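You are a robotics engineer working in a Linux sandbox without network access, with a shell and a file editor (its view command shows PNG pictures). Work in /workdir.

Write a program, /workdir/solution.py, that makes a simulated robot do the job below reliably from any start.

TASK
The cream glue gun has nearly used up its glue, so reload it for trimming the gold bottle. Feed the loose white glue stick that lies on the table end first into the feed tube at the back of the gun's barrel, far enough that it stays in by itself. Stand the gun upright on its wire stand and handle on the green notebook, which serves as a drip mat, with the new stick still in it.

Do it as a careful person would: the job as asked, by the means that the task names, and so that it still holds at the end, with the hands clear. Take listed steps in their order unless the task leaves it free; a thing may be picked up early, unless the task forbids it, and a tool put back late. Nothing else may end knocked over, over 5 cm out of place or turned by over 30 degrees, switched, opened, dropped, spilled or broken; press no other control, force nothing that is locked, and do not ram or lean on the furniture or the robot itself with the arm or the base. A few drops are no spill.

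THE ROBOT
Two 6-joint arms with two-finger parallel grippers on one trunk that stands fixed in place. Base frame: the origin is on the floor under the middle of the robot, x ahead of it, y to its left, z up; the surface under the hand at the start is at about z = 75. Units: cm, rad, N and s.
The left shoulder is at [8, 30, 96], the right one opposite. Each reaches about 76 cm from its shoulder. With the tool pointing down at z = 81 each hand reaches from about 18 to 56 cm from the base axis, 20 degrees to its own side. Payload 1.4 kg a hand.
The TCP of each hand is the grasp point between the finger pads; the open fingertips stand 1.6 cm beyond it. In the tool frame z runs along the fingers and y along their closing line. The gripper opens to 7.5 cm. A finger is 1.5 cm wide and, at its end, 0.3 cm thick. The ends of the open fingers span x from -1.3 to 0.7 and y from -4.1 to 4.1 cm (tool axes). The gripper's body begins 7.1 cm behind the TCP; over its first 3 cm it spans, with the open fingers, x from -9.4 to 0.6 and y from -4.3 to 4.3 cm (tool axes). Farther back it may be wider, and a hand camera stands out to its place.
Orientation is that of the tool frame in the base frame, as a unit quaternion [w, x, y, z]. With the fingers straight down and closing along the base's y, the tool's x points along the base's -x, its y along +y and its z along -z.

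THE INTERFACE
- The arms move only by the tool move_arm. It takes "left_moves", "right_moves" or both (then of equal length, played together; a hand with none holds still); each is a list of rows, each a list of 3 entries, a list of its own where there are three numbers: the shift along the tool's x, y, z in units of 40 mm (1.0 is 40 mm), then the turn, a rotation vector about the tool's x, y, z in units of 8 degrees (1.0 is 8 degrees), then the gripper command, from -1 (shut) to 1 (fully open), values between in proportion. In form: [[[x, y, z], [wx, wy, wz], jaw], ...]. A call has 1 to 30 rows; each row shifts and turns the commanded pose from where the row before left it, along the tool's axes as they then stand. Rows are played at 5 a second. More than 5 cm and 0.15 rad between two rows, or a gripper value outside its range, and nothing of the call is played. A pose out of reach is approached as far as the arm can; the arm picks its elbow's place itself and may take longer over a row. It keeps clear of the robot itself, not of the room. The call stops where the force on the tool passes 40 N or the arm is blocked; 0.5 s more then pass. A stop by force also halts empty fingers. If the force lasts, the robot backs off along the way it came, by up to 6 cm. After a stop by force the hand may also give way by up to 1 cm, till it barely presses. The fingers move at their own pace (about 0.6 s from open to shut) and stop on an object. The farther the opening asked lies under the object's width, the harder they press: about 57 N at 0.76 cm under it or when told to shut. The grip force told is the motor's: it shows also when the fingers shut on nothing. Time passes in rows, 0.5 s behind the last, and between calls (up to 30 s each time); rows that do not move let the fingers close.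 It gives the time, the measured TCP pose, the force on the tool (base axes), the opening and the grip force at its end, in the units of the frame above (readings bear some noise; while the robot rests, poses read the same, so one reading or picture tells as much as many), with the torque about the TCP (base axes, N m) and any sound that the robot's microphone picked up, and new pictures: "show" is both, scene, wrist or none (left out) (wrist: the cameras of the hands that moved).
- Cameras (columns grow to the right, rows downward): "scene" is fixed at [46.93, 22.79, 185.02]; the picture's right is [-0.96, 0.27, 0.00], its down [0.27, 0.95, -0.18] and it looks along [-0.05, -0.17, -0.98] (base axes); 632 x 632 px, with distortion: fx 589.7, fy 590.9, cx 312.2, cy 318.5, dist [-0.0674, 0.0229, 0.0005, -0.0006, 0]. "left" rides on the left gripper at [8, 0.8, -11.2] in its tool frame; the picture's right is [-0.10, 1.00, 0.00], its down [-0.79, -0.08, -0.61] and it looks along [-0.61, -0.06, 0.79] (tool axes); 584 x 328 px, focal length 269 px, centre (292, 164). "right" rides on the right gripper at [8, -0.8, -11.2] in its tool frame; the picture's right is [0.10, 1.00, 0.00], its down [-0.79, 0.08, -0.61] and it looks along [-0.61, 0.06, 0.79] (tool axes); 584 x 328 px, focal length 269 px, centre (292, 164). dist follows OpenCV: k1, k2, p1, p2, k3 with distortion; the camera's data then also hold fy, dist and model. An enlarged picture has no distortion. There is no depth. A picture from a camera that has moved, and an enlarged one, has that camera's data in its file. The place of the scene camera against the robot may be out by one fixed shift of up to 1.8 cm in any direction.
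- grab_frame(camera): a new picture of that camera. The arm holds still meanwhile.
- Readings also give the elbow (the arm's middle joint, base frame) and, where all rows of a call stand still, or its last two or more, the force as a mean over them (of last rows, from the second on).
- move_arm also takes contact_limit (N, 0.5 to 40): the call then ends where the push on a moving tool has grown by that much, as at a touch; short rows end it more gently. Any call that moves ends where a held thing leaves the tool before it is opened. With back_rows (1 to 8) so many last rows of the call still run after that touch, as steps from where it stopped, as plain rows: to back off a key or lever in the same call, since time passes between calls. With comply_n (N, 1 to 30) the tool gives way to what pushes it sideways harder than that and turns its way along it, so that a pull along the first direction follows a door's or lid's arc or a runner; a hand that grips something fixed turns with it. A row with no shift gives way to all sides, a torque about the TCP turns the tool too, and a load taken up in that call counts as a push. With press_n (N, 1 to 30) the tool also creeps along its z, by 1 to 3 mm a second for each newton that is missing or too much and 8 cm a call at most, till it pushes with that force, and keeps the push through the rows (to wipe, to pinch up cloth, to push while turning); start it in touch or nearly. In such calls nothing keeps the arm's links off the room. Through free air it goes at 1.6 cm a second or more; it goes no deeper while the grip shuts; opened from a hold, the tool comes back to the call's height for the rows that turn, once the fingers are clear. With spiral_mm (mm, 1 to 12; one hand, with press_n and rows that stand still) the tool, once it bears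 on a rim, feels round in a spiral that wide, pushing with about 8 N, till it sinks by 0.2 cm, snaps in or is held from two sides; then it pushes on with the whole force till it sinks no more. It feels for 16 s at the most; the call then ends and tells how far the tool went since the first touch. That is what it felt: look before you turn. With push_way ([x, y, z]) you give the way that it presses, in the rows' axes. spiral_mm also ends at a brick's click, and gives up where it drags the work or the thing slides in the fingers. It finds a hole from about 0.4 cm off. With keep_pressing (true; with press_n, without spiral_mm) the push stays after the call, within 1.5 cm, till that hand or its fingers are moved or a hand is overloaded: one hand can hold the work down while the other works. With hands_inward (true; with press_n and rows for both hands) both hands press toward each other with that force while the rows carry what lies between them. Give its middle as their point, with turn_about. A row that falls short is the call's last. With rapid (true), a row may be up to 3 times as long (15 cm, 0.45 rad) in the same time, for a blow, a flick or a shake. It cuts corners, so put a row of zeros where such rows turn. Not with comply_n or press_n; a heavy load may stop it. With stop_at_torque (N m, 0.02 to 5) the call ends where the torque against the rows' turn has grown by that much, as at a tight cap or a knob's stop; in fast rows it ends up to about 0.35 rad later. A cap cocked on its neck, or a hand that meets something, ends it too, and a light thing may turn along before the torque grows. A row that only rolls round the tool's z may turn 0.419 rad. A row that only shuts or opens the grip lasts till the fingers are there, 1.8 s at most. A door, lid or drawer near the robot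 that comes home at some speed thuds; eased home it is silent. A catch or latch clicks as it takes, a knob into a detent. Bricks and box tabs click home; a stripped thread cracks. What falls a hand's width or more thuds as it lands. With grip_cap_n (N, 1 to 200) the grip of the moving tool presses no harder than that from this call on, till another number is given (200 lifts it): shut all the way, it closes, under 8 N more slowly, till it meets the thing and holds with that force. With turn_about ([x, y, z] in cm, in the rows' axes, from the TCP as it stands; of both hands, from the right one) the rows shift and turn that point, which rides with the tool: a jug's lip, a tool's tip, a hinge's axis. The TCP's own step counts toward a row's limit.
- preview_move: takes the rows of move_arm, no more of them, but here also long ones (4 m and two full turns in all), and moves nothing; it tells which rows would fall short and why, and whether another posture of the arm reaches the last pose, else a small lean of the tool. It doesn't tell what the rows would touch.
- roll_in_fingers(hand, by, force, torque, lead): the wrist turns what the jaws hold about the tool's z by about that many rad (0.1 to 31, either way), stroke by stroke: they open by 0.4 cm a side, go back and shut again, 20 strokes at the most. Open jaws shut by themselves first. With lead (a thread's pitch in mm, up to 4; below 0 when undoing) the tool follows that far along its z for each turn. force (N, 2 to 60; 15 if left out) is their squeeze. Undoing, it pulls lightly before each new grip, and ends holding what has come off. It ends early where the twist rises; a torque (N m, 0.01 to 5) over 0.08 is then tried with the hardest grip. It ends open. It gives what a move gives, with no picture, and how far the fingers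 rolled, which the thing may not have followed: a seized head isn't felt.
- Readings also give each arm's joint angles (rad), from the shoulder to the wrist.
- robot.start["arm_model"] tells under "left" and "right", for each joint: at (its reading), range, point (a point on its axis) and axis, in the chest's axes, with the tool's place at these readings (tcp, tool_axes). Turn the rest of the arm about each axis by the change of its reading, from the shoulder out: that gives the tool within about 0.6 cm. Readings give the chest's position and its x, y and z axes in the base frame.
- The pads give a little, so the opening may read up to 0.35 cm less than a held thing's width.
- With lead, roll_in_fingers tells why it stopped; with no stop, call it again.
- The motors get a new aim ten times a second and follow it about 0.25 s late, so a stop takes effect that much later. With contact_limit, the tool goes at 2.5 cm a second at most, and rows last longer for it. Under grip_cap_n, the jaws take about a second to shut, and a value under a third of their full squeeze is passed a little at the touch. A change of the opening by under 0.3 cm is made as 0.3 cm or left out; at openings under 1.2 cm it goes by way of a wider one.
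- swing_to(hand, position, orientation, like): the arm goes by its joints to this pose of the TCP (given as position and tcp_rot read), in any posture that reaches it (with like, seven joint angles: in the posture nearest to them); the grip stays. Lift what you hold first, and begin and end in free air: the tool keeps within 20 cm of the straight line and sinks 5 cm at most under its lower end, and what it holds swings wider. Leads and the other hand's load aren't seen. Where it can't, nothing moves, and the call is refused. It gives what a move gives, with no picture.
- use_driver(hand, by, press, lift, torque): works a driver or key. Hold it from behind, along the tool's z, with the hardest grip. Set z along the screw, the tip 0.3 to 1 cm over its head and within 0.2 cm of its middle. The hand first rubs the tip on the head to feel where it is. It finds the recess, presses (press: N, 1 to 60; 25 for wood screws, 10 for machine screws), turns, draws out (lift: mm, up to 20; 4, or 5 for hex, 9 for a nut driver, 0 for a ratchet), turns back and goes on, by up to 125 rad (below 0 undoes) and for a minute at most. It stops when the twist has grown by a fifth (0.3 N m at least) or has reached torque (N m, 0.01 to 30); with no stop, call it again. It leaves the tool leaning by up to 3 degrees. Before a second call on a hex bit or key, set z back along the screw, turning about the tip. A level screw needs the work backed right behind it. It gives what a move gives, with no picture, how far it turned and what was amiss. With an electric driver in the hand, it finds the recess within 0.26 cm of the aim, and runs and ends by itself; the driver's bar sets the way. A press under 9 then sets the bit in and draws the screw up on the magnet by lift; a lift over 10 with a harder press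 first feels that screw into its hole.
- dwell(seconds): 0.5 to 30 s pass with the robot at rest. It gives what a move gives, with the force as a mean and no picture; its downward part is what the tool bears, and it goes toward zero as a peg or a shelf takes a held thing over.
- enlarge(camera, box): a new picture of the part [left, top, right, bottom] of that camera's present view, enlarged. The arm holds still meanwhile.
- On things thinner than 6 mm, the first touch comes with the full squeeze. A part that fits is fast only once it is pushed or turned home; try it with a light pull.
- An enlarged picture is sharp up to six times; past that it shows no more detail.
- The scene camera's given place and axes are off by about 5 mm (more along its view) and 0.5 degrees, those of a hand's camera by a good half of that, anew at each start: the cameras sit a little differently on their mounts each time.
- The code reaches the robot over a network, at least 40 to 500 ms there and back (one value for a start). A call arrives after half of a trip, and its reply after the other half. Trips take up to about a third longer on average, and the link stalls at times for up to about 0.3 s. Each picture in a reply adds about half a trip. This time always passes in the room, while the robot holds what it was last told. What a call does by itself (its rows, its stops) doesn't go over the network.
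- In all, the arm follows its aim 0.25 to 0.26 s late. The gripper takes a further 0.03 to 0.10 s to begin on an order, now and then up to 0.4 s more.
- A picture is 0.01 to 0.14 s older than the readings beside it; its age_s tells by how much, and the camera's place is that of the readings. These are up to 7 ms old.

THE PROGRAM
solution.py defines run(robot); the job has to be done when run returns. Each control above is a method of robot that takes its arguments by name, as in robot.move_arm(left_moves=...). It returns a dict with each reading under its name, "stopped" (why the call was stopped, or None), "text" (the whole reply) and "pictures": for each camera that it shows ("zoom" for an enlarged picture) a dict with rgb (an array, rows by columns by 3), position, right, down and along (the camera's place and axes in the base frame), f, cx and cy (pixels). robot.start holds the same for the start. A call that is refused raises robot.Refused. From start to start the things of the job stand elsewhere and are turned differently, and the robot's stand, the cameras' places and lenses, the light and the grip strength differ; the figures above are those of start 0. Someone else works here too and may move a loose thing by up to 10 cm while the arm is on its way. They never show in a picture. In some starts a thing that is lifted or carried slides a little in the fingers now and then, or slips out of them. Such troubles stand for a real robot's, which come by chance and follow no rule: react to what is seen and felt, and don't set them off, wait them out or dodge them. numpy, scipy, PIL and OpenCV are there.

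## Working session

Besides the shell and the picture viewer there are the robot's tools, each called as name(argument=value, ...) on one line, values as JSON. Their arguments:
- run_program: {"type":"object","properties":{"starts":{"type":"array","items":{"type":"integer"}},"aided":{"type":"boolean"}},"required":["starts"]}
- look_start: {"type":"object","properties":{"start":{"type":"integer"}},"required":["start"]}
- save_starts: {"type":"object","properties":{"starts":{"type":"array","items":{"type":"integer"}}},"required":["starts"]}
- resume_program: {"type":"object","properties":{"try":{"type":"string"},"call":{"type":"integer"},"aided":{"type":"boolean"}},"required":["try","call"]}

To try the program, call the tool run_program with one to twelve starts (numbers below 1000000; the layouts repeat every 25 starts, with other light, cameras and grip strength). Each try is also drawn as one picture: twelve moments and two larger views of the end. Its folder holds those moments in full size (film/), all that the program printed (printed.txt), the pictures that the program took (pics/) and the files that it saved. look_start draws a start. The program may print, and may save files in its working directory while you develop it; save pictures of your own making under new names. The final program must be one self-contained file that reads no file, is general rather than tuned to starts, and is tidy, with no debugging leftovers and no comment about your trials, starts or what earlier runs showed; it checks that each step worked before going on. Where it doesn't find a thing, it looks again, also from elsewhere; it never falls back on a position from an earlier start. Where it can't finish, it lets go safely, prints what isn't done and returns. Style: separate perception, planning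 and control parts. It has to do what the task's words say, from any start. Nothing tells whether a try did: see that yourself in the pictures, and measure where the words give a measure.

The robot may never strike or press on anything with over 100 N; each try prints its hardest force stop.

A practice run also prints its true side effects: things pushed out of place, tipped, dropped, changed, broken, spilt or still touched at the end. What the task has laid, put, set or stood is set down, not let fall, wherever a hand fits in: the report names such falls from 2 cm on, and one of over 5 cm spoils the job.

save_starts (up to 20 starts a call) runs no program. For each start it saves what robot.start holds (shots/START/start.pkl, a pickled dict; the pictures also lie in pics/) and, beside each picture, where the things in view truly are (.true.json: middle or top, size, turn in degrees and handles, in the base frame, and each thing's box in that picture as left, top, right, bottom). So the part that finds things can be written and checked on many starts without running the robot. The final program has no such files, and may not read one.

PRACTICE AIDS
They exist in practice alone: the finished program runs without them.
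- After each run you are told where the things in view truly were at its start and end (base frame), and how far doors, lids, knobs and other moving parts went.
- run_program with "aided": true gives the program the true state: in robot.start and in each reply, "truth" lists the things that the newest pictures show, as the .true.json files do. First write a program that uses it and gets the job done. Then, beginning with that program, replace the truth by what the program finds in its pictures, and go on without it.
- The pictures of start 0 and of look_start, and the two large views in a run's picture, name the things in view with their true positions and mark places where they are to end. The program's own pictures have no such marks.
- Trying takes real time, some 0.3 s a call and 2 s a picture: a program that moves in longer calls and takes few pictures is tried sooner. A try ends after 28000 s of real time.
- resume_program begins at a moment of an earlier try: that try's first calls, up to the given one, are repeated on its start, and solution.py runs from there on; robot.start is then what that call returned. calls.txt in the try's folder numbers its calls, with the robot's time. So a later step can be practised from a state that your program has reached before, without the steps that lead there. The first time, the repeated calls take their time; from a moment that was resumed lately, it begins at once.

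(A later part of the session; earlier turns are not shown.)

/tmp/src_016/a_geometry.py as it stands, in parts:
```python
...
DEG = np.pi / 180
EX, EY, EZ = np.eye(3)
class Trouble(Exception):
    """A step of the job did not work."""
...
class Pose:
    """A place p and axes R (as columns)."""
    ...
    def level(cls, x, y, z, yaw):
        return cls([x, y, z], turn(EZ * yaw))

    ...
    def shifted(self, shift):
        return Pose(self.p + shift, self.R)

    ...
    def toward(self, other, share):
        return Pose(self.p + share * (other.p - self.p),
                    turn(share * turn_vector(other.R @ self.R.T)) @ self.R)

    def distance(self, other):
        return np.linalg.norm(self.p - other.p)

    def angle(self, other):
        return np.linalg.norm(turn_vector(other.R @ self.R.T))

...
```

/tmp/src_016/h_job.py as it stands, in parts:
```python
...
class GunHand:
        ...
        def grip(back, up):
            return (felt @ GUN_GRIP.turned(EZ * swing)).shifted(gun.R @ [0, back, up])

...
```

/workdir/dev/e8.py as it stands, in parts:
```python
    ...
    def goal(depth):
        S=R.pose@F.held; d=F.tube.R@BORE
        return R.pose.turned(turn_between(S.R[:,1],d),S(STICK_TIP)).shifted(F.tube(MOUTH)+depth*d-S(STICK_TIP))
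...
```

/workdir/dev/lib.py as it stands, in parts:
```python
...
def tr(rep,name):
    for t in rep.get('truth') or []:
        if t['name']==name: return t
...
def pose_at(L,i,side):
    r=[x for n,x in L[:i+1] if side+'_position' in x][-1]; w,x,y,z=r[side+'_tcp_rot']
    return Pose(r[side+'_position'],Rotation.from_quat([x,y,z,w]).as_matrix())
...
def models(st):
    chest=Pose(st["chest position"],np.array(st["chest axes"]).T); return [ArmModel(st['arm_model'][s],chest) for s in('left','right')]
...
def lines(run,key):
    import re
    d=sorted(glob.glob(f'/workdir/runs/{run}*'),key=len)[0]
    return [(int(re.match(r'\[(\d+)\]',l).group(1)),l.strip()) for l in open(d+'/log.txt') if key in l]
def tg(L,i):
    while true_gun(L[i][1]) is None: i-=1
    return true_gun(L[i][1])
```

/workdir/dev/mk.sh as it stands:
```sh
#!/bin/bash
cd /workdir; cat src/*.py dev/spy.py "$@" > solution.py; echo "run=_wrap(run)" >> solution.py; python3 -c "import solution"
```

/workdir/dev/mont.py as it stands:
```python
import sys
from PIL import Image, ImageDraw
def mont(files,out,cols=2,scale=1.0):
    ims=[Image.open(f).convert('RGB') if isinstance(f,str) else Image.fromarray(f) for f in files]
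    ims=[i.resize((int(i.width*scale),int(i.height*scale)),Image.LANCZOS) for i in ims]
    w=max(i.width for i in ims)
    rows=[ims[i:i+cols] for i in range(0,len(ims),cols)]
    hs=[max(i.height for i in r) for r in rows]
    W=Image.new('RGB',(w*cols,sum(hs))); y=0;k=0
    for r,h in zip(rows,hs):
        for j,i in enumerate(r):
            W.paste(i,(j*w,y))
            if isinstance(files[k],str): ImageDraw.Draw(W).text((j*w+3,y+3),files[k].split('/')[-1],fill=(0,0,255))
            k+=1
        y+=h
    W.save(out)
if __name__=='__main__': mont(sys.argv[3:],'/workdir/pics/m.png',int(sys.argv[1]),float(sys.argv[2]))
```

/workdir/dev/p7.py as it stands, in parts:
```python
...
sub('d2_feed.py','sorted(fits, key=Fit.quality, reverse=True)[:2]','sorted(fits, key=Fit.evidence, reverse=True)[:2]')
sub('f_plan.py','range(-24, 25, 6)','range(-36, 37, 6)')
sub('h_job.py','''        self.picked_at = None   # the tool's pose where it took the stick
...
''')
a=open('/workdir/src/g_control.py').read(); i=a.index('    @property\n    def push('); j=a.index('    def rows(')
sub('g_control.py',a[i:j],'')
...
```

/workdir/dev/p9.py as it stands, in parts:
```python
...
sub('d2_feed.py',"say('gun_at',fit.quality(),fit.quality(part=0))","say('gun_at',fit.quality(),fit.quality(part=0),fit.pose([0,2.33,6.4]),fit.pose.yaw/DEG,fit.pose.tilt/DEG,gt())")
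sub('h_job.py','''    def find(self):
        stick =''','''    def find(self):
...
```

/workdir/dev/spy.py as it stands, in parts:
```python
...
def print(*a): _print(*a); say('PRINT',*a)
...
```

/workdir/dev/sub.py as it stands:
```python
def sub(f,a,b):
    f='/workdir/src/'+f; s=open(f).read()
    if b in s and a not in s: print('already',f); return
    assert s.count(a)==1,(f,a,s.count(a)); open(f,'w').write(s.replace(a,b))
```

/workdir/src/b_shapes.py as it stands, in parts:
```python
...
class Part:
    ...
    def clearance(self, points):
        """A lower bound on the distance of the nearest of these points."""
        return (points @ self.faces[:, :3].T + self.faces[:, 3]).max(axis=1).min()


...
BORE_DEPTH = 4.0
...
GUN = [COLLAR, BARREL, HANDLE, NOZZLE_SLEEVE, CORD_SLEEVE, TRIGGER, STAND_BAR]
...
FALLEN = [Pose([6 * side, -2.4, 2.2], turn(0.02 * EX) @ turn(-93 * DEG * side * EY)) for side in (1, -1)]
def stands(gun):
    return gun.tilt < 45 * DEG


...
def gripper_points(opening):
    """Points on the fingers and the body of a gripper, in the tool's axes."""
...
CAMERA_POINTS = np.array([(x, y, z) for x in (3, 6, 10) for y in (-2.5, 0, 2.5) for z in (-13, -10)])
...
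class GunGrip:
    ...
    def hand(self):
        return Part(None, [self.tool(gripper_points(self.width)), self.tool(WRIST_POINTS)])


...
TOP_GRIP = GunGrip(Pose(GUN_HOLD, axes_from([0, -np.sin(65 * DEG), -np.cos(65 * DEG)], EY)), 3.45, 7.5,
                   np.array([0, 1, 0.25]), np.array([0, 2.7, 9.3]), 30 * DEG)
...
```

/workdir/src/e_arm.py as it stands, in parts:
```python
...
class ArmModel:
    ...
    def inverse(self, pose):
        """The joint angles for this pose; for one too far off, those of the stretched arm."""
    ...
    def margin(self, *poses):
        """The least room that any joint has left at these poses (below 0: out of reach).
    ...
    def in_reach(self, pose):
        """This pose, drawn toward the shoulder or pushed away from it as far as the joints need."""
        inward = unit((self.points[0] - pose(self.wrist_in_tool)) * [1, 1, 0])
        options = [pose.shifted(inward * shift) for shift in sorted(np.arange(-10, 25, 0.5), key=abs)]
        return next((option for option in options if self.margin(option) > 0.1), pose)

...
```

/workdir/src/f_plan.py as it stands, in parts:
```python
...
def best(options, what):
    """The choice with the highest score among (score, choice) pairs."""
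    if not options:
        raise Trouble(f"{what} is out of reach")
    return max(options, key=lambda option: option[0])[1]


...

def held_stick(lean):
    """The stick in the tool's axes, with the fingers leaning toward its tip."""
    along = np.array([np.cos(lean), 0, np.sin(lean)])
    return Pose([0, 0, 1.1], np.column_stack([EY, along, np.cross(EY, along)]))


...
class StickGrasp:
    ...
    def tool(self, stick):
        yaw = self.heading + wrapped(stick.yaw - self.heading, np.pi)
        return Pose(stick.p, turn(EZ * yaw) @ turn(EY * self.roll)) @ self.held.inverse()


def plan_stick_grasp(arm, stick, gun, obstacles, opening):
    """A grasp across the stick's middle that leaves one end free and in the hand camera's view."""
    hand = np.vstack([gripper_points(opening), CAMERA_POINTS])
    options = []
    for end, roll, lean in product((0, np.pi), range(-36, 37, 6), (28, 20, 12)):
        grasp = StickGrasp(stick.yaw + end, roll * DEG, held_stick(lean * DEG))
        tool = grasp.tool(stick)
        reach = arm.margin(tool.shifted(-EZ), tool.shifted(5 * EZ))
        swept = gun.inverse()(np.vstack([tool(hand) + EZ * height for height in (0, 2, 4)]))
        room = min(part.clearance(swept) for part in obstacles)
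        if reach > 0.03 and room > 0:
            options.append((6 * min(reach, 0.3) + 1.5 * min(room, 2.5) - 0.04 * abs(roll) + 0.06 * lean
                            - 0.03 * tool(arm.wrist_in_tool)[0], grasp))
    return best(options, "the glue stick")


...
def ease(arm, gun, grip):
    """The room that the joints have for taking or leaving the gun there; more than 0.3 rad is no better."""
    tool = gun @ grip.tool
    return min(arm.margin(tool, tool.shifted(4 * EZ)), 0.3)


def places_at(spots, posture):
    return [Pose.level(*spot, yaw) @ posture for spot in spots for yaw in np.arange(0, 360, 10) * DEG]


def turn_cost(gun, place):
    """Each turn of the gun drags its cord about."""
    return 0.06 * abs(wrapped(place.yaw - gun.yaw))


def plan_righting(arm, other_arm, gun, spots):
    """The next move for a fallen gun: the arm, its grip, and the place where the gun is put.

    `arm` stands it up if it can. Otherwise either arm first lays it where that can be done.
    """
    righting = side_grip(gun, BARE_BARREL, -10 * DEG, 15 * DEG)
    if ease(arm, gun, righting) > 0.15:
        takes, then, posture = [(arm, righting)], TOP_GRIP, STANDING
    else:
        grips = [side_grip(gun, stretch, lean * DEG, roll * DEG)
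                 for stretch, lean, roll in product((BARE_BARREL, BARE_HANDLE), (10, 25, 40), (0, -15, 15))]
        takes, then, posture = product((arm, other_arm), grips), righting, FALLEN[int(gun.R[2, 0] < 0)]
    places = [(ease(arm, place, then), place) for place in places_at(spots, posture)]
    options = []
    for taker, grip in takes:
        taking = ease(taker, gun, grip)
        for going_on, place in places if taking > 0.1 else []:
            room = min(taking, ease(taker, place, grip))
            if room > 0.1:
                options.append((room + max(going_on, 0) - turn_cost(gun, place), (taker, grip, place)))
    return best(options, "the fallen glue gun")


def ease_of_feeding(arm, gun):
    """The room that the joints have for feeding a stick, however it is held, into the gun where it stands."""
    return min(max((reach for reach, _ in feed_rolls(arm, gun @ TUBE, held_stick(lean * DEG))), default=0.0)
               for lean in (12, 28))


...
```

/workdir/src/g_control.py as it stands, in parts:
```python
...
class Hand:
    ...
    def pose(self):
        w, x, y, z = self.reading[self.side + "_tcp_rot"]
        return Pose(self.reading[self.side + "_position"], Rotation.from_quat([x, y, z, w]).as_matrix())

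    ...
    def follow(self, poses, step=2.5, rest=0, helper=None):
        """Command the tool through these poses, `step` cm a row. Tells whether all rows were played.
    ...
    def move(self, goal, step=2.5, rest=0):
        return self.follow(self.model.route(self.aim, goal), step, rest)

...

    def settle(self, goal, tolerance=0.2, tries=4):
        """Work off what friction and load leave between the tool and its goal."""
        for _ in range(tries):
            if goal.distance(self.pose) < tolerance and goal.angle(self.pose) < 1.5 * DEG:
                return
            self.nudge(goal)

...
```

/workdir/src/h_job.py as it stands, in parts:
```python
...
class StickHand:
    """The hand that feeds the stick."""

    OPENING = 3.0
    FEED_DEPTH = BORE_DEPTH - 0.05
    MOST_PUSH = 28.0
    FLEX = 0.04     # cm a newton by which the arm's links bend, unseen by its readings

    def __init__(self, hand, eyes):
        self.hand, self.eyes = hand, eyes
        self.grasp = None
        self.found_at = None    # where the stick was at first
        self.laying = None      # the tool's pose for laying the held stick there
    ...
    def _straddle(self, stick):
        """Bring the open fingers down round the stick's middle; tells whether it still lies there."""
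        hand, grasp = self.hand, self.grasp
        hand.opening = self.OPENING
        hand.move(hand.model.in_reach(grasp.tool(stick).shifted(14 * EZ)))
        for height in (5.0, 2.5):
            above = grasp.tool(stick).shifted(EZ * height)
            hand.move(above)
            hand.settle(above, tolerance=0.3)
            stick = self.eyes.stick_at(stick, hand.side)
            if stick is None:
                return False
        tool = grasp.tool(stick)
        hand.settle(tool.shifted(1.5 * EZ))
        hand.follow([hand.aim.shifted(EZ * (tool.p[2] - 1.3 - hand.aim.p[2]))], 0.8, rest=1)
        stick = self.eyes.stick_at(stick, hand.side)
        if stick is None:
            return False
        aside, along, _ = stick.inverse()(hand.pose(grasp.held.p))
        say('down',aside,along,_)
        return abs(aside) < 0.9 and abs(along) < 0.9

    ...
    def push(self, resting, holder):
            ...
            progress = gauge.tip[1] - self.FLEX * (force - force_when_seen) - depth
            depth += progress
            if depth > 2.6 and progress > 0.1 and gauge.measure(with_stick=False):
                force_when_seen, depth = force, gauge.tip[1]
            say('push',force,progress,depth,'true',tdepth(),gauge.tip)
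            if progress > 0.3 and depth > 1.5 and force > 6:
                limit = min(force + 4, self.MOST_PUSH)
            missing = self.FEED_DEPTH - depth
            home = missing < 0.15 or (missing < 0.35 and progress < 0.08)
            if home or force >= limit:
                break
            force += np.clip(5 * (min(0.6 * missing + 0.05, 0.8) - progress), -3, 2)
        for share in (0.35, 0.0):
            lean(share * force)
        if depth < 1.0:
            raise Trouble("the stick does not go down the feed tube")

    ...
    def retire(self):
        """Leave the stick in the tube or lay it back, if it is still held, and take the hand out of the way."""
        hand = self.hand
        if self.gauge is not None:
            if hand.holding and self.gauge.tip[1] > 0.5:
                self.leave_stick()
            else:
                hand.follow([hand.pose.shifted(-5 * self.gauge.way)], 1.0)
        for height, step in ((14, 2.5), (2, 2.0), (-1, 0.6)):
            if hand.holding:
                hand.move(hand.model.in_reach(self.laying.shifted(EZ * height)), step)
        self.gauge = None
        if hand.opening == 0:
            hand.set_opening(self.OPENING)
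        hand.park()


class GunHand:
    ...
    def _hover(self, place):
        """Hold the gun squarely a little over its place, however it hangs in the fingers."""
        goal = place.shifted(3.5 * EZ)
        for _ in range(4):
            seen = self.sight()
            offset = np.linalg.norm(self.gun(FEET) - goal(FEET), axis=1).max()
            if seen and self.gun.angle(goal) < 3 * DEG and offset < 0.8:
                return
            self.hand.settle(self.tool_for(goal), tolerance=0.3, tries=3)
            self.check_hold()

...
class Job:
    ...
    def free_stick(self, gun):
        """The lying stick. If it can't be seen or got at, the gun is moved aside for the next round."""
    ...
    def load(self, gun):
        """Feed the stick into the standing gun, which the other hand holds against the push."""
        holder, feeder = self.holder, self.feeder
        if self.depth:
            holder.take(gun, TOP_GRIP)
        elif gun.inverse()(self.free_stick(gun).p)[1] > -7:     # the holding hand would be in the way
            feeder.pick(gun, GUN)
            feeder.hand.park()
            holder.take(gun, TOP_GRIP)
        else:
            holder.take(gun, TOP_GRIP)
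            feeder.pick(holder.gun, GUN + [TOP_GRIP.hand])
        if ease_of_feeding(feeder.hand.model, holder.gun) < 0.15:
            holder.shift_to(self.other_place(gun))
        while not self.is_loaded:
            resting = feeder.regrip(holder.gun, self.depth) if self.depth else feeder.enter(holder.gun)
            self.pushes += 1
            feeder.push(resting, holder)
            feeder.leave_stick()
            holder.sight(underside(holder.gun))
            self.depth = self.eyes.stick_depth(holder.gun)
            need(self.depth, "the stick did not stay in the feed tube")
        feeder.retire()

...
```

```bash
cd /workdir/dev; export OMP_NUM_THREADS=1 OPENBLAS_NUM_THREADS=1; python3 - <<'EOF'
from sub import sub
sub('g_control.py','''    def settle(self, goal, tolerance=0.2, tries=4):
        """Work off what friction and load leave between the tool and its goal."""
        for _ in range(tries):
            if goal.distance(self.pose) < tolerance and goal.angle(self.pose) < 1.5 * DEG:
                return
''','''    def settle(self, goal, tolerance=0.2, tries=4, most_lag=4.5):
        """Work off what friction and load leave between the tool and its goal."""
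        for _ in range(tries):
            if goal.distance(self.pose) < tolerance and goal.angle(self.pose) < 1.5 * DEG:
                return
            if self.aim.distance(self.pose) > most_lag:
                self.follow([self.pose])
                raise Trouble(f"something holds the {self.side} hand back")
''')
sub('h_job.py',"tolerance=0.3, tries=3)","tolerance=0.3, tries=3, most_lag=9)")
sub('f_plan.py','''for height in (0, 2, 4)]))
        room = min(part.clearance(swept) for part in obstacles)
        if reach > 0.03 and room > 0:
            options.append((6 * min(reach, 0.3) + 1.5 * min(room, 2.5)''','''for height in range(0, 14, 2)]))
        room = min(part.clearance(swept) for part in obstacles)
        if reach > 0.03 and room > 1.0:
            options.append((6 * min(reach, 0.3) + 1.5 * min(room, 3.0)''')
sub('f_plan.py','''    return min(arm.margin(tool, tool.shifted(4 * EZ)), 0.3)''','''    return min(arm.margin(tool, tool.shifted(4 * EZ), tool.shifted(0.8 * gun.R @ grip.way_out)), 0.3)''')
EOF
cat > t_grid.py <<'EOF'
from lib import *
l,r=models(load('023')[0][1])
g=Pose.level(52,-9.63,75,0)
for y in range(-10,-30,-3):
    row=''
    for x in np.arange(43,62,1.0):
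        try: q=plan_stick_grasp(r,Pose.level(x,y,75.55,0),g,GUN+([TOP_GRIP.hand] if y+9.63<-7 else []),3); row+=f"{round(q.roll/DEG):4d}{'r' if q.heading>1 else ' '}"
        except Trouble: row+='   . '
    print(y,row)
EOF
cat > t_right.py <<'EOF'
from lib import *
l,r=models(load('023')[0][1])
rng=np.random.default_rng(int(sys.argv[1]))
for k in range(9):
    gx=(52,57,62)[k%3]; g=Pose.level(gx+rng.uniform(-9,6),-7+rng.uniform(-4,6),75,rng.uniform(-40,40)*DEG)@FALLEN[rng.integers(2)]
    sp=np.array([[gx-10,-5+d,75] for d in(-10,-5,0,5,10)]); out=f'{gx} {g.p} {g.yaw/DEG:.0f} {g.R[2,0]:.0f}:'
    for _ in range(4):
        t=time.time()
        try: a,grip,g=plan_righting(l,r,g,sp)
        except Trouble: out+=' FAIL'; break
        out+=f" {'L' if a is l else 'R'} {g.yaw/DEG:.0f}/{g.tilt/DEG:.0f} e{ease(a,g,grip):.2f} {time.time()-t:.0f}s;"
        if stands(g): out+=f' feed {ease_of_feeding(r,g):.2f} top {ease(l,g,TOP_GRIP):.2f}'; break
    print(out,flush=True)
EOF
python3 t_grid.py; (python3 t_right.py 0 > /tmp/a.txt & python3 t_right.py 1 > /tmp/b.txt; wait; cat /tmp/a.txt /tmp/b.txt)
```

```text
-10    0   -6  -12  -18  -18    .    .    .    .    .    .    .    .    .    .    .    .   -6  -12 
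-13    0    0   -6   -6  -12    .    .    .    .    .    .    .    .    .    .    0   -6   -6  -12 
-16    0    0    0  -12   -6    .    .    .    .    .    .    .    .    .    0    0   -6  -12  -12 
-19    0    0    0    0    0    0    .    .    .    0    .    .    .    0    0   -6   -6  -12  -12 
-22    0    0    0    0    0    0    0   -6    0    0    0    0    0    0    0   -6   -6  -12  -12 
-25    0    0    0    0    0    0    0    0    0    0    0    0    0    0   -6   -6  -12  -12  -18 
-28    0    0    0    0    0    0    0    0    0    0    0    0    0   -6   -6  -12  -12  -12  -18 
52 [ 55.93 -13.81  77.2 ] -37 1: R -30/93 e0.30 1s; L 70/0 e0.30 0s; feed 0.48 top 0.30
57 [66.49 -3.36 77.2 ] 9 1: L 10/93 e0.30 1s; L 70/0 e0.30 0s; feed 0.00 top 0.30
62 [70.24 -4.11 77.2 ] 35 1: L 30/93 e0.30 0s; L 80/0 e0.30 0s; feed 0.00 top 0.30
52 [36.81 -0.7  77.2 ] -37 -1: L 50/93 e0.30 3s; L 10/0 e0.30 0s; feed 0.52 top 0.30
57 [65.36 -8.43 77.2 ] 29 1: L 30/93 e0.30 0s; L 70/0 e0.30 0s; feed 0.00 top 0.30
62 [51.28 -5.   77.2 ] -38 -1: L -40/93 e0.30 2s; L -40/93 e0.30 2s; L -40/93 e0.30 2s; L -40/93 e0.30 2s;
52 [51.23 -5.42 77.2 ] 12 1: L 70/0 e0.30 0s; feed 0.48 top 0.30
57 [50.55 -6.64 77.2 ] 38 -1: L 60/93 e0.30 2s; L 20/0 e0.30 0s; feed 0.76 top 0.30
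62 [58.11 -8.37 77.2 ] 15 -1: L 80/93 e0.30 1s; L 30/0 e0.30 0s; feed 0.94 top 0.30
52 [44.26 -0.75 77.2 ] -28 -1: L 50/93 e0.30 3s; L 10/0 e0.30 0s; feed 0.52 top 0.30
57 [ 48.35 -11.57  77.2 ] 26 -1: L 60/93 e0.30 3s; L 20/0 e0.30 0s; feed 0.76 top 0.30
62 [52.93 -3.72 77.2 ] -38 -1: L -40/93 e0.30 2s; L -40/93 e0.30 2s; L -40/93 e0.30 2s; L -40/93 e0.30 2s;
52 [ 46.49 -12.26  77.2 ] 23 -1: L 50/93 e0.30 3s; L 10/0 e0.30 0s; feed 0.52 top 0.30
57 [ 56.61 -11.49  77.2 ] -29 1: R -20/93 e0.30 1s; L 70/0 e0.30 0s; feed 0.00 top 0.30
62 [62.51 -8.58 77.2 ] 20 1: L 20/93 e0.30 1s; L 80/0 e0.30 0s; feed 0.00 top 0.30
52 [ 44.   -11.76  77.2 ] 38 -1: L 50/93 e0.30 4s; L 10/0 e0.30 0s; feed 0.52 top 0.30
57 [52.43 -6.03 77.2 ] -18 -1: R 60/93 e0.30 1s; L 20/0 e0.30 0s; feed 0.76 top 0.30
62 [61.46 -3.57 77.2 ] 1 1: L 80/0 e0.30 0s; feed 0.00 top 0.30
```

```bash
cd /workdir/dev; export OMP_NUM_THREADS=1 OPENBLAS_NUM_THREADS=1; python3 - <<'EOF'
from sub import sub
sub('h_job.py',"self.free_stick(gun).p)[1] > -7: ","self.free_stick(gun).p)[1] > -11:")
sub('f_plan.py','''    places = [(ease(arm, place, then), place) for place in places_at(spots, posture)]
    options = []
''','''    places = [(max(ease(arm, place, then), 0), place) for place in places_at(spots, posture)]
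    goal = best([(going_on - turn_cost(gun, place), place) for going_on, place in places], "the table")
    options = []
''')
sub('f_plan.py','''                options.append((room + max(going_on, 0) - turn_cost(gun, place), (taker, grip, place)))
''','''                turns = turn_cost(gun, place) + 3 * turn_cost(place, goal) * (going_on < 0.15)
                options.append((room + going_on - turns, (taker, grip, place)))
''')
EOF
(python3 t_right.py 0 > /tmp/a.txt & python3 t_right.py 2 > /tmp/b.txt; wait; cat /tmp/a.txt /tmp/b.txt); cd ..; dev/mk.sh dev/none.py
```

```text
52 [ 55.93 -13.81  77.2 ] -37 1: R -30/93 e0.30 1s; L 70/0 e0.30 0s; feed 0.48 top 0.30
57 [66.49 -3.36 77.2 ] 9 1: L 10/93 e0.30 1s; L 70/0 e0.30 0s; feed 0.00 top 0.30
62 [70.24 -4.11 77.2 ] 35 1: L 30/93 e0.30 0s; L 80/0 e0.30 0s; feed 0.00 top 0.30
52 [36.81 -0.7  77.2 ] -37 -1: L 50/93 e0.30 4s; L 10/0 e0.30 0s; feed 0.52 top 0.30
57 [65.36 -8.43 77.2 ] 29 1: L 30/93 e0.30 1s; L 70/0 e0.30 0s; feed 0.00 top 0.30
62 [51.28 -5.   77.2 ] -38 -1: R 80/93 e0.20 2s; L 80/93 e0.30 3s; L 30/0 e0.30 0s; feed 0.94 top 0.30
52 [51.23 -5.42 77.2 ] 12 1: L 70/0 e0.30 0s; feed 0.48 top 0.30
57 [50.55 -6.64 77.2 ] 38 -1: L 60/93 e0.30 2s; L 20/0 e0.30 0s; feed 0.76 top 0.30
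62 [58.11 -8.37 77.2 ] 15 -1: L 80/93 e0.30 1s; L 30/0 e0.30 0s; feed 0.94 top 0.30
52 [53.38 -7.64 77.2 ] 25 1: L 70/0 e0.30 0s; feed 0.48 top 0.30
57 [61.43 -8.42 77.2 ] -25 1: R -20/93 e0.30 1s; L 70/0 e0.30 0s; feed 0.00 top 0.30
62 [60.21 -9.28 77.2 ] 13 1: L 10/93 e0.30 1s; L 80/0 e0.30 0s; feed 0.00 top 0.30
52 [ 39.98 -10.41  77.2 ] 14 -1: L 50/93 e0.30 4s; L 10/0 e0.30 0s; feed 0.52 top 0.30
57 [ 51.03 -10.22  77.2 ] 37 -1: L 60/93 e0.30 2s; L 20/0 e0.30 0s; feed 0.76 top 0.30
62 [ 52.5  -10.19  77.2 ] -12 -1: R 80/93 e0.20 1s; L 80/93 e0.30 3s; L 30/0 e0.30 0s; feed 0.94 top 0.30
52 [46.01 -6.56 77.2 ] 22 -1: L 50/93 e0.30 3s; L 10/0 e0.30 0s; feed 0.52 top 0.30
57 [68.29 -7.   77.2 ] 16 1: FAIL
62 [ 59.13 -14.58  77.2 ] -24 1: L 80/0 e0.30 0s; feed 0.00 top 0.30
```

resume_program(try="021_start51", call=60, aided=true)

```text
start 51: the program ran to its end; ended at 248 s after 168 calls; force stops 0; side effects: none; picture: runs/026_start51/film.png
truly, at the start (base frame, cm): glue stick middle [45.0, -27.0, 75.5], turned 0.0 degrees; glue gun feed tube top [52.0, -6.2, 84.9], turned 0.0 degrees; glue gun middle [52.0, -7.3, 81.4], turned -90.0 degrees; notebook middle [55.2, 37.8, 75.6], turned -155.0 degrees; heat switch middle [50.3, -9.5, 82.0], slid to 0.0 (shut 0.0, open 0.6); wooden gift tag middle [59.5, -39.0, 75.1], turned -78.0 degrees; glue gun trigger middle [52.0, -8.4, 79.4], slid to -0.0 (shut 0.0, open 1.4); red satin ribbon middle [65.0, -26.6, 75.2], its own corners [[53.4, -25.2, 75.0], [53.7, -28.9, 75.0], [76.4, -27.5, 75.7], [76.4, -24.2, 75.1]], 100% lying open; gold rhinestone strip middle [66.4, -20.9, 75.1], its own corners [[55.1, -21.8, 75.1], [55.3, -23.2, 75.1], [77.9, -20.7, 75.1], [77.7, -19.2, 75.1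]], 100% lying open; box lid middle [62.5, -51.0, 80.2], turned -84.0 degrees; gift box middle [62.5, -51.0, 77.6], turned -84.0 degrees; wire stand middle [52.0, -0.8, 76.0], turned to -0.0 degrees (shut 0.0, open 62.0); gold rosette middle [72.5, -31.0, 75.4], turned -80.0 degrees; silver rhinestone strip middle [65.2, 8.0, 75.1], its own corners [[54.6, 11.7, 75.1], [54.2, 10.2, 75.1], [76.1, 5.1, 75.1], [76.5, 6.6, 75.1]], 100% lying open; silver rosette middle [75.0, -35.5, 75.4], turned -60.0 degrees; paint dish middle [72.0, 52.0, 76.7], turned -90.0 degrees
truly, at the end (base frame, cm): glue stick middle [47.4, -12.6, 75.6], turned 173.0 degrees; glue gun feed tube top [42.7, -8.0, 84.9], turned 1.0 degrees; glue gun middle [42.7, -9.0, 81.4], turned -89.0 degrees; notebook middle [55.2, 37.8, 75.6], turned -155.0 degrees; box lid middle [62.5, -51.0, 80.2], turned -84.0 degrees; wooden gift tag middle [59.5, -39.0, 75.1], turned -78.0 degrees; gift box middle [62.5, -51.0, 77.6], turned -84.0 degrees; glue gun trigger middle [42.8, -10.2, 79.4], slid to -0.0 (shut 0.0, open 1.4); glue stick cup middle [61.5, -63.5, 78.0], turned -90.0 degrees
truly, parts that move: heat switch slides from 0 (shut) to 6 (open) mm: 0 at the start, 0 to 0 on the way, 0 at the end; glue gun trigger slides from 0 (shut) to 14 (open) mm: -0 at the start, -0 to -0 on the way, -0 at the end; wire stand turns from 0 (shut) to 62 (open) degrees: -0 at the start, -0 to 0.7 on the way, -0 at the end; red socket switch turns from -11 (shut) to 11 (open) degrees: 11 at the start, 11 to 11 on the way, 11 at the end
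Trouble: the glue stick is nowhere to be seen.
Trouble: something holds the right hand back.
Trouble: the glue stick is out of reach.
Trouble: the glue stick is out of reach.
Trouble: the glue stick is out of reach.
Trouble: the glue stick is out of reach.
Trouble: the glue stick is out of reach.
Trouble: the glue stick is out of reach.
Trouble: the glue stick is out of reach.
Trouble: the glue stick is out of reach.
Not done: the stick is not in the gun, and the gun is not on the notebook.
```

```bash
cd /workdir/dev; export OMP_NUM_THREADS=1 OPENBLAS_NUM_THREADS=1; grep -v " rod \| lower " ../runs/026_start51/log.txt | awk -F'[][]' '$2>90 && $2<130' | cut -c1-160; python3 - <<'EOF'
from lib import *
L=load('026'); l,r=models(L[0][1]); hand=np.vstack([gripper_points(3),CAMERA_POINTS])
k=lines('026','holds the right')[0][0]
for i in range(k-5,k+4):
    n,x=L[i]
    if 'right_position' in x:
        G=tg(L,i); p=pose_at(L,i,'right'); print(i,p.p,x['_aim_right'][0],p.R[:,2],x['right_wrist_force'],x['right_finger_gap'],G.p,round(G.tilt/DEG),round(min(k.clearance(G.inverse()(p(hand))) for k in GUN),2))
EOF
```

```text
[91] rested [ 0.2  -0.02  0.22] ([42.2, -10.4, 81.6], 0.0, 2)
[92] held_gun 0.61 [ 40.85 -10.22  81.5 ] -0.07 1.0 [ 0.59 -0.81] ([42.2, -10.4, 81.6], 0.0, 2) ev 30.63
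[92] PRINT Trouble: the glue stick is nowhere to be seen.
[101] gun_at 0.61 0.92 [ 41.   -10.04  81.39] -0.31 0.38 ([42.3, -10.3, 81.4], 0.0, 0)
[104] stick_at scene 1.0 [ 46.09 -12.38  75.55] 172.08
[107] stick_at scene 1.0 [ 46.09 -12.38  75.55] 172.08
[110] PRINT Trouble: something holds the right hand back.
[114] gun_at 0.61 0.89 [41.45 -8.8  81.39] 0.55 0.37 ([42.7, -9.0, 81.4], 1.0, 0)
[117] stick_at scene 1.0 [ 46.09 -12.38  75.55] 172.09
[118] PRINT Trouble: the glue stick is out of reach.
[121] gun_at 0.61 0.86 [41.45 -8.8  81.39] 0.53 0.41 ([42.7, -9.0, 81.4], 1.0, 0)
[124] stick_at scene 1.0 [ 46.09 -12.38  75.55] 172.09
[125] PRINT Trouble: the glue stick is out of reach.
[128] gun_at 0.61 0.86 [41.45 -8.8  81.39] 0.55 0.39 ([42.7, -9.0, 81.4], 1.0, 0)
105 [ 32.13 -44.   104.6 ] [ 32.   -44.01 104.5 ] [ 0.3  -0.   -0.96] [-1.2, 1.2, -0.1] 3.0 [ 42.38 -12.63  75.  ] 0 32.64
108 [ 42.09 -13.59  90.54] [ 42.03 -13.42  90.39] [-0.37  0.52 -0.77] [-1.2, -0.9, 0.3] 3.0 [ 42.38 -12.63  75.  ] 0 0.95
109 [ 46.71 -12.36  86.93] [ 46.5  -12.96  81.39] [-0.36  0.63 -0.69] [-7.1, -3.2, 13.6] 3.07 [ 43.12 -11.24  75.26] 12 -0.21
110 [ 46.83 -12.42  87.46] [ 46.71 -12.36  86.93] [-0.35  0.64 -0.68] [6.4, -1.0, 0.1] 3.0 [ 42.75 -11.4   75.01] 1 0.56
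111 [ 36.97 -13.2   95.2 ] [ 36.75 -13.2   95.47] [-0.36  0.64 -0.68] [5.8, -0.6, -0.4] 3.0 [ 42.82 -11.41  75.  ] 0 5.9
112 [ 32.02 -43.65 104.3 ] [ 32.   -44.01 104.5 ] [ 0.28  0.01 -0.96] [4.4, -3.1, 2.6] 3.0 [ 42.82 -11.41  75.  ] 0 32.81
```

```bash
cd /workdir/dev; export OMP_NUM_THREADS=1 OPENBLAS_NUM_THREADS=1; python3 - <<'EOF'
from sub import sub
sub('f_plan.py','''        swept = gun.inverse()(np.vstack([tool(hand) + EZ * height for height in range(0, 14, 2)]))
        room = min(part.clearance(swept) for part in obstacles)
        if reach > 0.03 and room > 1.0:
''','''        if reach < 0.03:
            continue
        way = [tool.shifted(5 * EZ).toward(high_over(arm, tool), share) for share in (1, 0.75, 0.5, 0.25, 0)]
        swept = gun.inverse()(np.vstack([pose(hand) for pose in (*way, tool.shifted(2.5 * EZ), tool)]))
        room = min(part.clearance(swept) for part in obstacles)
        if room > 1.0:
''')
sub('f_plan.py','''        way = [tool.shifted(5 * EZ).toward(high_over(arm, tool), share) for share in (1, 0.75, 0.5, 0.25, 0)]
''','''        high = high_over(arm, tool)
        way = [high.toward(tool.shifted(5 * EZ), share) for share in np.linspace(0, 1, 6)]
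''')
sub('f_plan.py','''def held_stick(lean):''','''def high_over(arm, tool):
    """A pose over this one at the table from which the hand passes over the standing gun."""
    return arm.in_reach(tool.shifted(16 * EZ))


def held_stick(lean):''')
sub('h_job.py',"hand.move(hand.model.in_reach(grasp.tool(stick).shifted(14 * EZ)))","hand.move(high_over(hand.model, grasp.tool(stick)))")
sub('h_job.py',"for height, step in ((14, 2.5),","for height, step in ((16, 2.5),")
EOF
time python3 t_grid.py; cd ..; dev/mk.sh dev/none.py
```

```text
-10    0   -6  -12  -18  -18    .    .    .    .    .    .    .    .    .    .    .    .   -6  -12 
-13    0    0   -6   -6  -12    .    .    .    .    .    .    .    .    .    .    0   -6   -6  -12 
-16    0    0    0  -12   -6    .    .    .    .    .    .    .    .    .    0    0   -6  -12  -12 
-19    0    0    0    0    0    0    .    .    .    0    .    .    .    0    0   -6   -6  -12  -12 
-22    0    0    0    0    0    0    0    0    0    0    0    0    0    0    0   -6   -6  -12  -12 
-25    0    0    0    0    0    0    0    0    0    0    0    0    0    0   -6   -6  -12  -12  -18 
-28    0    0    0    0    0    0    0    0    0    0    0    0    0   -6   -6  -12  -12  -12  -18 
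real	0m31.461s
user	0m27.878s
sys	0m3.576s
```

resume_program(try="026_start51", call=159, aided=true)

```text
start 51: the program ran to its end; ended at 287 s after 104 calls; force stops 0; side effects: none; picture: runs/027_start51/film.png
truly, at the start (base frame, cm): glue stick middle [45.0, -27.0, 75.5], turned 0.0 degrees; glue gun feed tube top [52.0, -6.2, 84.9], turned 0.0 degrees; glue gun middle [52.0, -7.3, 81.4], turned -90.0 degrees; notebook middle [55.2, 37.8, 75.6], turned -155.0 degrees; heat switch middle [50.3, -9.5, 82.0], slid to 0.0 (shut 0.0, open 0.6); wooden gift tag middle [59.5, -39.0, 75.1], turned -78.0 degrees; glue gun trigger middle [52.0, -8.4, 79.4], slid to -0.0 (shut 0.0, open 1.4); red satin ribbon middle [65.0, -26.6, 75.2], its own corners [[53.4, -25.2, 75.0], [53.7, -28.9, 75.0], [76.4, -27.5, 75.7], [76.4, -24.2, 75.1]], 100% lying open; gold rhinestone strip middle [66.4, -20.9, 75.1], its own corners [[55.1, -21.8, 75.1], [55.3, -23.2, 75.1], [77.9, -20.7, 75.1], [77.7, -19.2, 75.1]], 100% lying open; box lid middle [62.5, -51.0, 80.2], turned -84.0 degrees; gift box middle [62.5, -51.0, 77.6], turned -84.0 degrees; wire stand middle [52.0, -0.8, 76.0], turned to -0.0 degrees (shut 0.0, open 62.0); gold rosette middle [72.5, -31.0, 75.4], turned -80.0 degrees; silver rhinestone strip middle [65.2, 8.0, 75.1], its own corners [[54.6, 11.7, 75.1], [54.2, 10.2, 75.1], [76.1, 5.1, 75.1], [76.5, 6.6, 75.1]], 100% lying open; silver rosette middle [75.0, -35.5, 75.4], turned -60.0 degrees; paint dish middle [72.0, 52.0, 76.7], turned -90.0 degrees
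truly, at the end (base frame, cm): glue stick middle [58.1, 35.3, 88.9], turned 8.0 degrees; glue gun feed tube top [54.6, 38.0, 86.2], turned 53.0 degrees; glue gun middle [55.4, 37.3, 82.7], turned -37.0 degrees; notebook middle [55.2, 37.8, 75.6], turned -155.0 degrees; wire stand middle [50.3, 41.2, 77.3], turned to 0.0 degrees (shut 0.0, open 62.0); heat switch middle [56.2, 34.6, 83.3], slid to 0.0 (shut 0.0, open 0.6); box lid middle [62.5, -51.0, 80.2], turned -84.0 degrees; wooden gift tag middle [59.5, -39.0, 75.1], turned -78.0 degrees; gift box middle [62.5, -51.0, 77.6], turned -84.0 degrees; glue stick cup middle [61.5, -63.5, 78.0], turned -90.0 degrees
truly, parts that move: heat switch slides from 0 (shut) to 6 (open) mm: 0 at the start, 0 to 0 on the way, 0 at the end; glue gun trigger slides from 0 (shut) to 14 (open) mm: -0 at the start, -0 to -0 on the way, -0 at the end; wire stand turns from 0 (shut) to 62 (open) degrees: -0 at the start, -0 to 0.3 on the way, 0 at the end; red socket switch turns from -11 (shut) to 11 (open) degrees: 11 at the start, 11 to 11 on the way, 11 at the end
Done: the stick is 3.8 cm deep in the gun, which stands on the notebook.
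```

```bash
cd /workdir; for f in runs/016*/log.txt runs/018*/log.txt runs/021*/log.txt runs/02[57]*/log.txt; do p=$(grep " push " $f | tail -3 | awk '{printf "%s N +%s ->%s(%s) | ",$3,$4,$5,$7}'); d=$(grep stick_depth $f | awk '{printf "%s(%s) ",$4,$5}' | cut -c1-36); echo "$(echo $f | cut -c6-16 | sed 's/_start/\//') $p  $d"; done; grep -h " push \|stick_depth" runs/011_start0/log.txt runs/012_start3/log.txt | cut -c1-60 | grep -B3 -m4 "9.99"
```

```text
016/25 10.87 N +0.84 ->3.55(3.53) | 8.1 N +0.31 ->3.76(3.75) | 7.34 N +0.07 ->3.83(3.89) |   3.9(3.89) 4.0(3.84) 
016/26 14.9 N +0.9 ->2.55(2.53) | 14.39 N +0.74 ->3.28(3.25) | 12.95 N +0.57 ->3.85(3.75) |   3.95(3.83) 3.9(3.83) 
016/27 12.7 N +0.85 ->2.36(2.45) | 12.47 N +0.93 ->3.37(3.39) | 9.82 N +0.49 ->3.82(3.8) |   3.95(3.89) 3.9(3.87) 
016/28 14.32 N +0.77 ->2.52(2.5) | 14.46 N +0.74 ->3.31(3.3) | 12.94 N +0.7 ->3.98(3.89) |   4.0(3.97) 3.95(3.98) 
016/29 10.3 N +0.84 ->2.99(3.1) | 9.23 N +0.69 ->3.64(3.68) | 6.98 N +0.26 ->3.89(3.95) |   4.05(3.96) 
016/30 11.67 N +0.68 ->3.08(3.25) | 11.12 N +0.71 ->3.8(3.88) | 8.26 N +0.31 ->4.11(4.1) |   4.15(4.05) 4.2(4.13) 
016/31 8.03 N +0.49 ->3.65(3.64) | 6.7 N +0.09 ->3.74(3.72) | 7.11 N +0.06 ->3.8(3.8) |   3.7(3.79) 3.7(3.83) 
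016/32 10.98 N +0.77 ->2.1(2.28) | 11.12 N +0.98 ->3.25(3.22) | 8.56 N +0.63 ->3.85(3.8) |   3.9(3.89) 3.75(3.92) 
016/33 11.54 N +0.88 ->2.74(2.86) | 10.99 N +0.71 ->3.48(3.53) | 9.12 N +0.42 ->3.9(3.97) |   4.05(3.89) 4.0(3.94) 
016/34 8.54 N +0.33 ->3.49(3.65) | 8.52 N +0.21 ->3.72(3.87) | 8.38 N +0.05 ->3.77(3.78) |   3.95(4.0) 4.05(3.95) 
016/35 12.3 N +0.88 ->2.59(2.72) | 11.92 N +0.67 ->3.36(3.44) | 10.57 N +0.46 ->3.84(3.89) |   3.9(3.89) 3.8(3.9) 
016/36 10.02 N +0.89 ->3.57(3.67) | 7.02 N +0.32 ->3.73(3.89) | 6.32 N +0.07 ->3.8(3.89) |   3.9(3.8) 4.0(3.88) 
018/50 10.36 N +0.94 ->3.26(3.22) | 8.0 N +0.47 ->3.68(3.67) | 6.71 N +0.17 ->3.83(3.8) |   3.55(3.89) 
018/51 12.78 N +0.92 ->2.58(2.59) | 12.2 N +0.67 ->3.29(3.25) | 11.1 N +0.7 ->3.93(3.92) |   9.2(3.97) 
018/52 12.1 N +0.87 ->3.04(2.95) | 10.71 N +0.65 ->3.64(3.67) | 8.62 N +0.43 ->4.08(3.97) |   4.0(3.97) 4.05(4.07) 4.5(4.02) 
018/53 8.56 N +0.57 ->3.64(3.66) | 6.89 N +0.2 ->3.75(3.86) | 6.74 N +0.01 ->3.76(3.86) |   3.95(3.94) 3.85(3.85) 
018/54 10.0 N +0.84 ->2.91(2.87) | 9.16 N +0.73 ->3.61(3.59) | 6.77 N +0.26 ->3.85(3.81) |   1.85(1.81) 3.9(3.86) 5.9(3.83) 
018/55 12.0 N +0.76 ->1.6(1.65) | 12.21 N +0.52 ->2.12(2.17) | 13.61 N +5.57 ->7.69(2.7) |   2.85(2.72) 
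018/56 9.01 N +0.45 ->3.51(3.47) | 8.33 N +0.18 ->3.54(3.62) | 8.87 N +0.28 ->3.91(3.93) |   3.85(3.93) 
018/57   
018/58 11.96 N +0.89 ->2.53(2.72) | 11.53 N +0.72 ->3.33(3.44) | 10.06 N +0.57 ->3.85(3.97) |   4.1(3.97) 4.0(3.94) 
018/59 9.14 N +-0.0 ->3.27(3.3) | 11.14 N +0.41 ->3.69(3.81) | 10.13 N +0.17 ->3.86(3.9) |   3.25(3.35) 3.9(3.88) 3.95(3.9) 
021/50 11.24 N +0.65 ->2.92(2.82) | 11.36 N +0.85 ->3.72(3.72) | 8.36 N +0.43 ->4.08(4.03) |   4.2(4.16) 4.1(4.18) 4.1(4.19) 
021/51   
021/52 11.96 N +0.88 ->2.97(2.94) | 10.76 N +0.74 ->3.68(3.67) | 8.1 N +0.38 ->4.02(3.97) |   3.95(3.97) 3.8(3.95) 3.8(3.95) 3.8(3
021/53 12.0 N +1.06 ->2.14(2.13) | 10.69 N +0.91 ->3.15(3.01) | 8.79 N +0.77 ->3.88(3.71) |   4.1(3.87) 4.1(4.05) 3.95(3.98) 
021/54 11.27 N +0.85 ->3.06(3.02) | 9.95 N +0.7 ->3.77(3.65) | 7.25 N +0.22 ->3.91(3.87) |   1.7(1.64) 3.9(3.87) 3.75(3.83) 
021/55   
021/56 8.97 N +0.37 ->3.39(3.35) | 9.04 N +0.42 ->3.79(3.79) | 7.66 N +0.22 ->3.98(4.03) |   3.9(3.93) 3.9(4.01) 3.9(4.07) 
021/57 11.97 N +0.91 ->3.34(3.44) | 9.5 N +0.38 ->3.72(3.66) | 8.54 N +0.19 ->3.91(3.79) |   3.8(3.89) 3.55(3.86) 
021/58 5.76 N +0.04 ->2.91(2.69) | 7.76 N +0.03 ->2.93(2.77) | 9.76 N +0.1 ->3.03(2.86) |   2.85(2.64) 2.85(2.72) 2.95(2.86) 2.7
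021/59 11.72 N +0.89 ->3.43(3.46) | 9.07 N +0.27 ->3.66(3.68) | 8.84 N +0.03 ->3.69(3.68) |   3.75(3.73) 3.7(3.71) 3.8(3.66) 
025/51 12.07 N +0.84 ->2.47(2.52) | 11.87 N +0.76 ->3.21(3.23) | 10.53 N +0.83 ->4.0(4.05) |   4.2(4.17) 4.05(4.12) 
027/51 13.06 N +0.9 ->2.35(2.43) | 12.55 N +0.91 ->3.3(3.24) | 10.17 N +0.54 ->3.8(3.74) |   4.1(3.83) 3.8(3.82) 
```

```bash
cd /workdir/dev; export OMP_NUM_THREADS=1 OPENBLAS_NUM_THREADS=1; python3 - <<'EOF'
from lib import *
for run in ('011_start0','012_start3','015_start1'):
    L=load(run); out=[]
    for i,(n,r) in enumerate(L):
        s,t,ld=tr(r,'glue stick'),tr(r,'glue gun feed tube'),tr(r,'loaded glue stick')
        if s and t:
            d=9-np.linalg.norm(np.array(s['centre'])-t['top'])
            if d>3.7 or d<-1000: out.append(f"{i}:{'P' if d<-1000 else round(d,2)}"+(f"/{ld['now']}" if ld else '')+(f" g{r['right_finger_gap']:.0f}" if 'right_finger_gap' in r else '')+(' CLICK' if 'heard' in r.get('text','') else ''))
    k=next(j for j,o in enumerate(out) if 'P' in o)
    print(run,', '.join(out[max(0,k-12):k+4]))
EOF
```

```text
Traceback (most recent call last):
  File "<stdin>", line 9, in <module>
StopIteration
```

View /workdir/runs/015_start1/film.png

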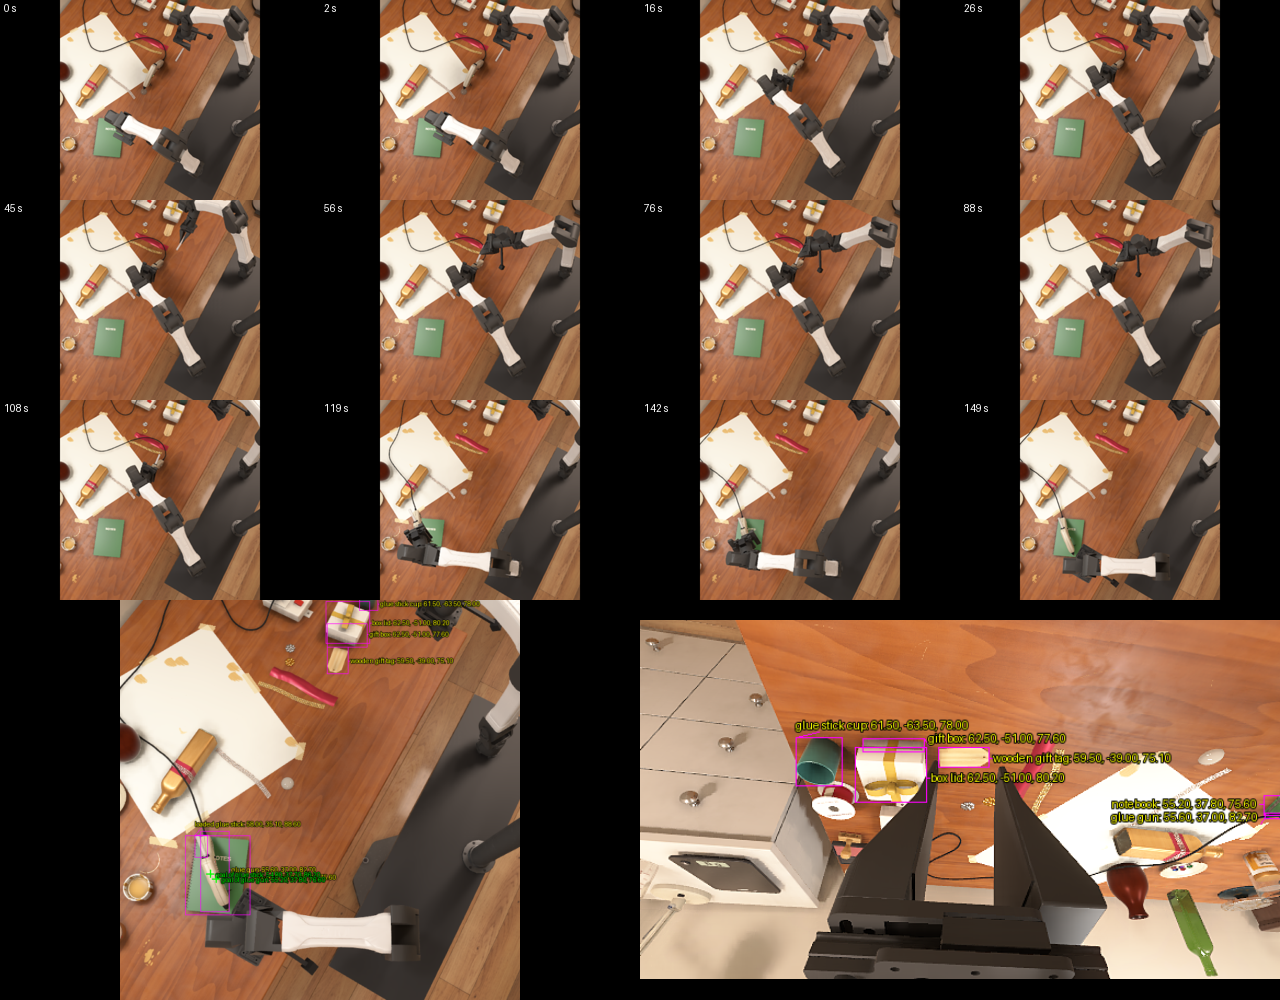

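```bash
cd /workdir/dev; python3 - <<'EOF'
from sub import sub
sub('h_job.py',"FEED_DEPTH = BORE_DEPTH - 0.05","FEED_DEPTH = BORE_DEPTH - 0.12")
sub('h_job.py',"home = missing < 0.15 or (missing < 0.35 and progress < 0.08)","home = missing < 0.1 + 0.2 * progress or (missing < 0.28 and progress < 0.08)")
sub('h_job.py',"min(0.6 * missing + 0.05, 0.8)","min(0.5 * missing + 0.06, 0.8)")
EOF
cd ..; dev/mk.sh dev/none.py
```

```text
(no output)
```

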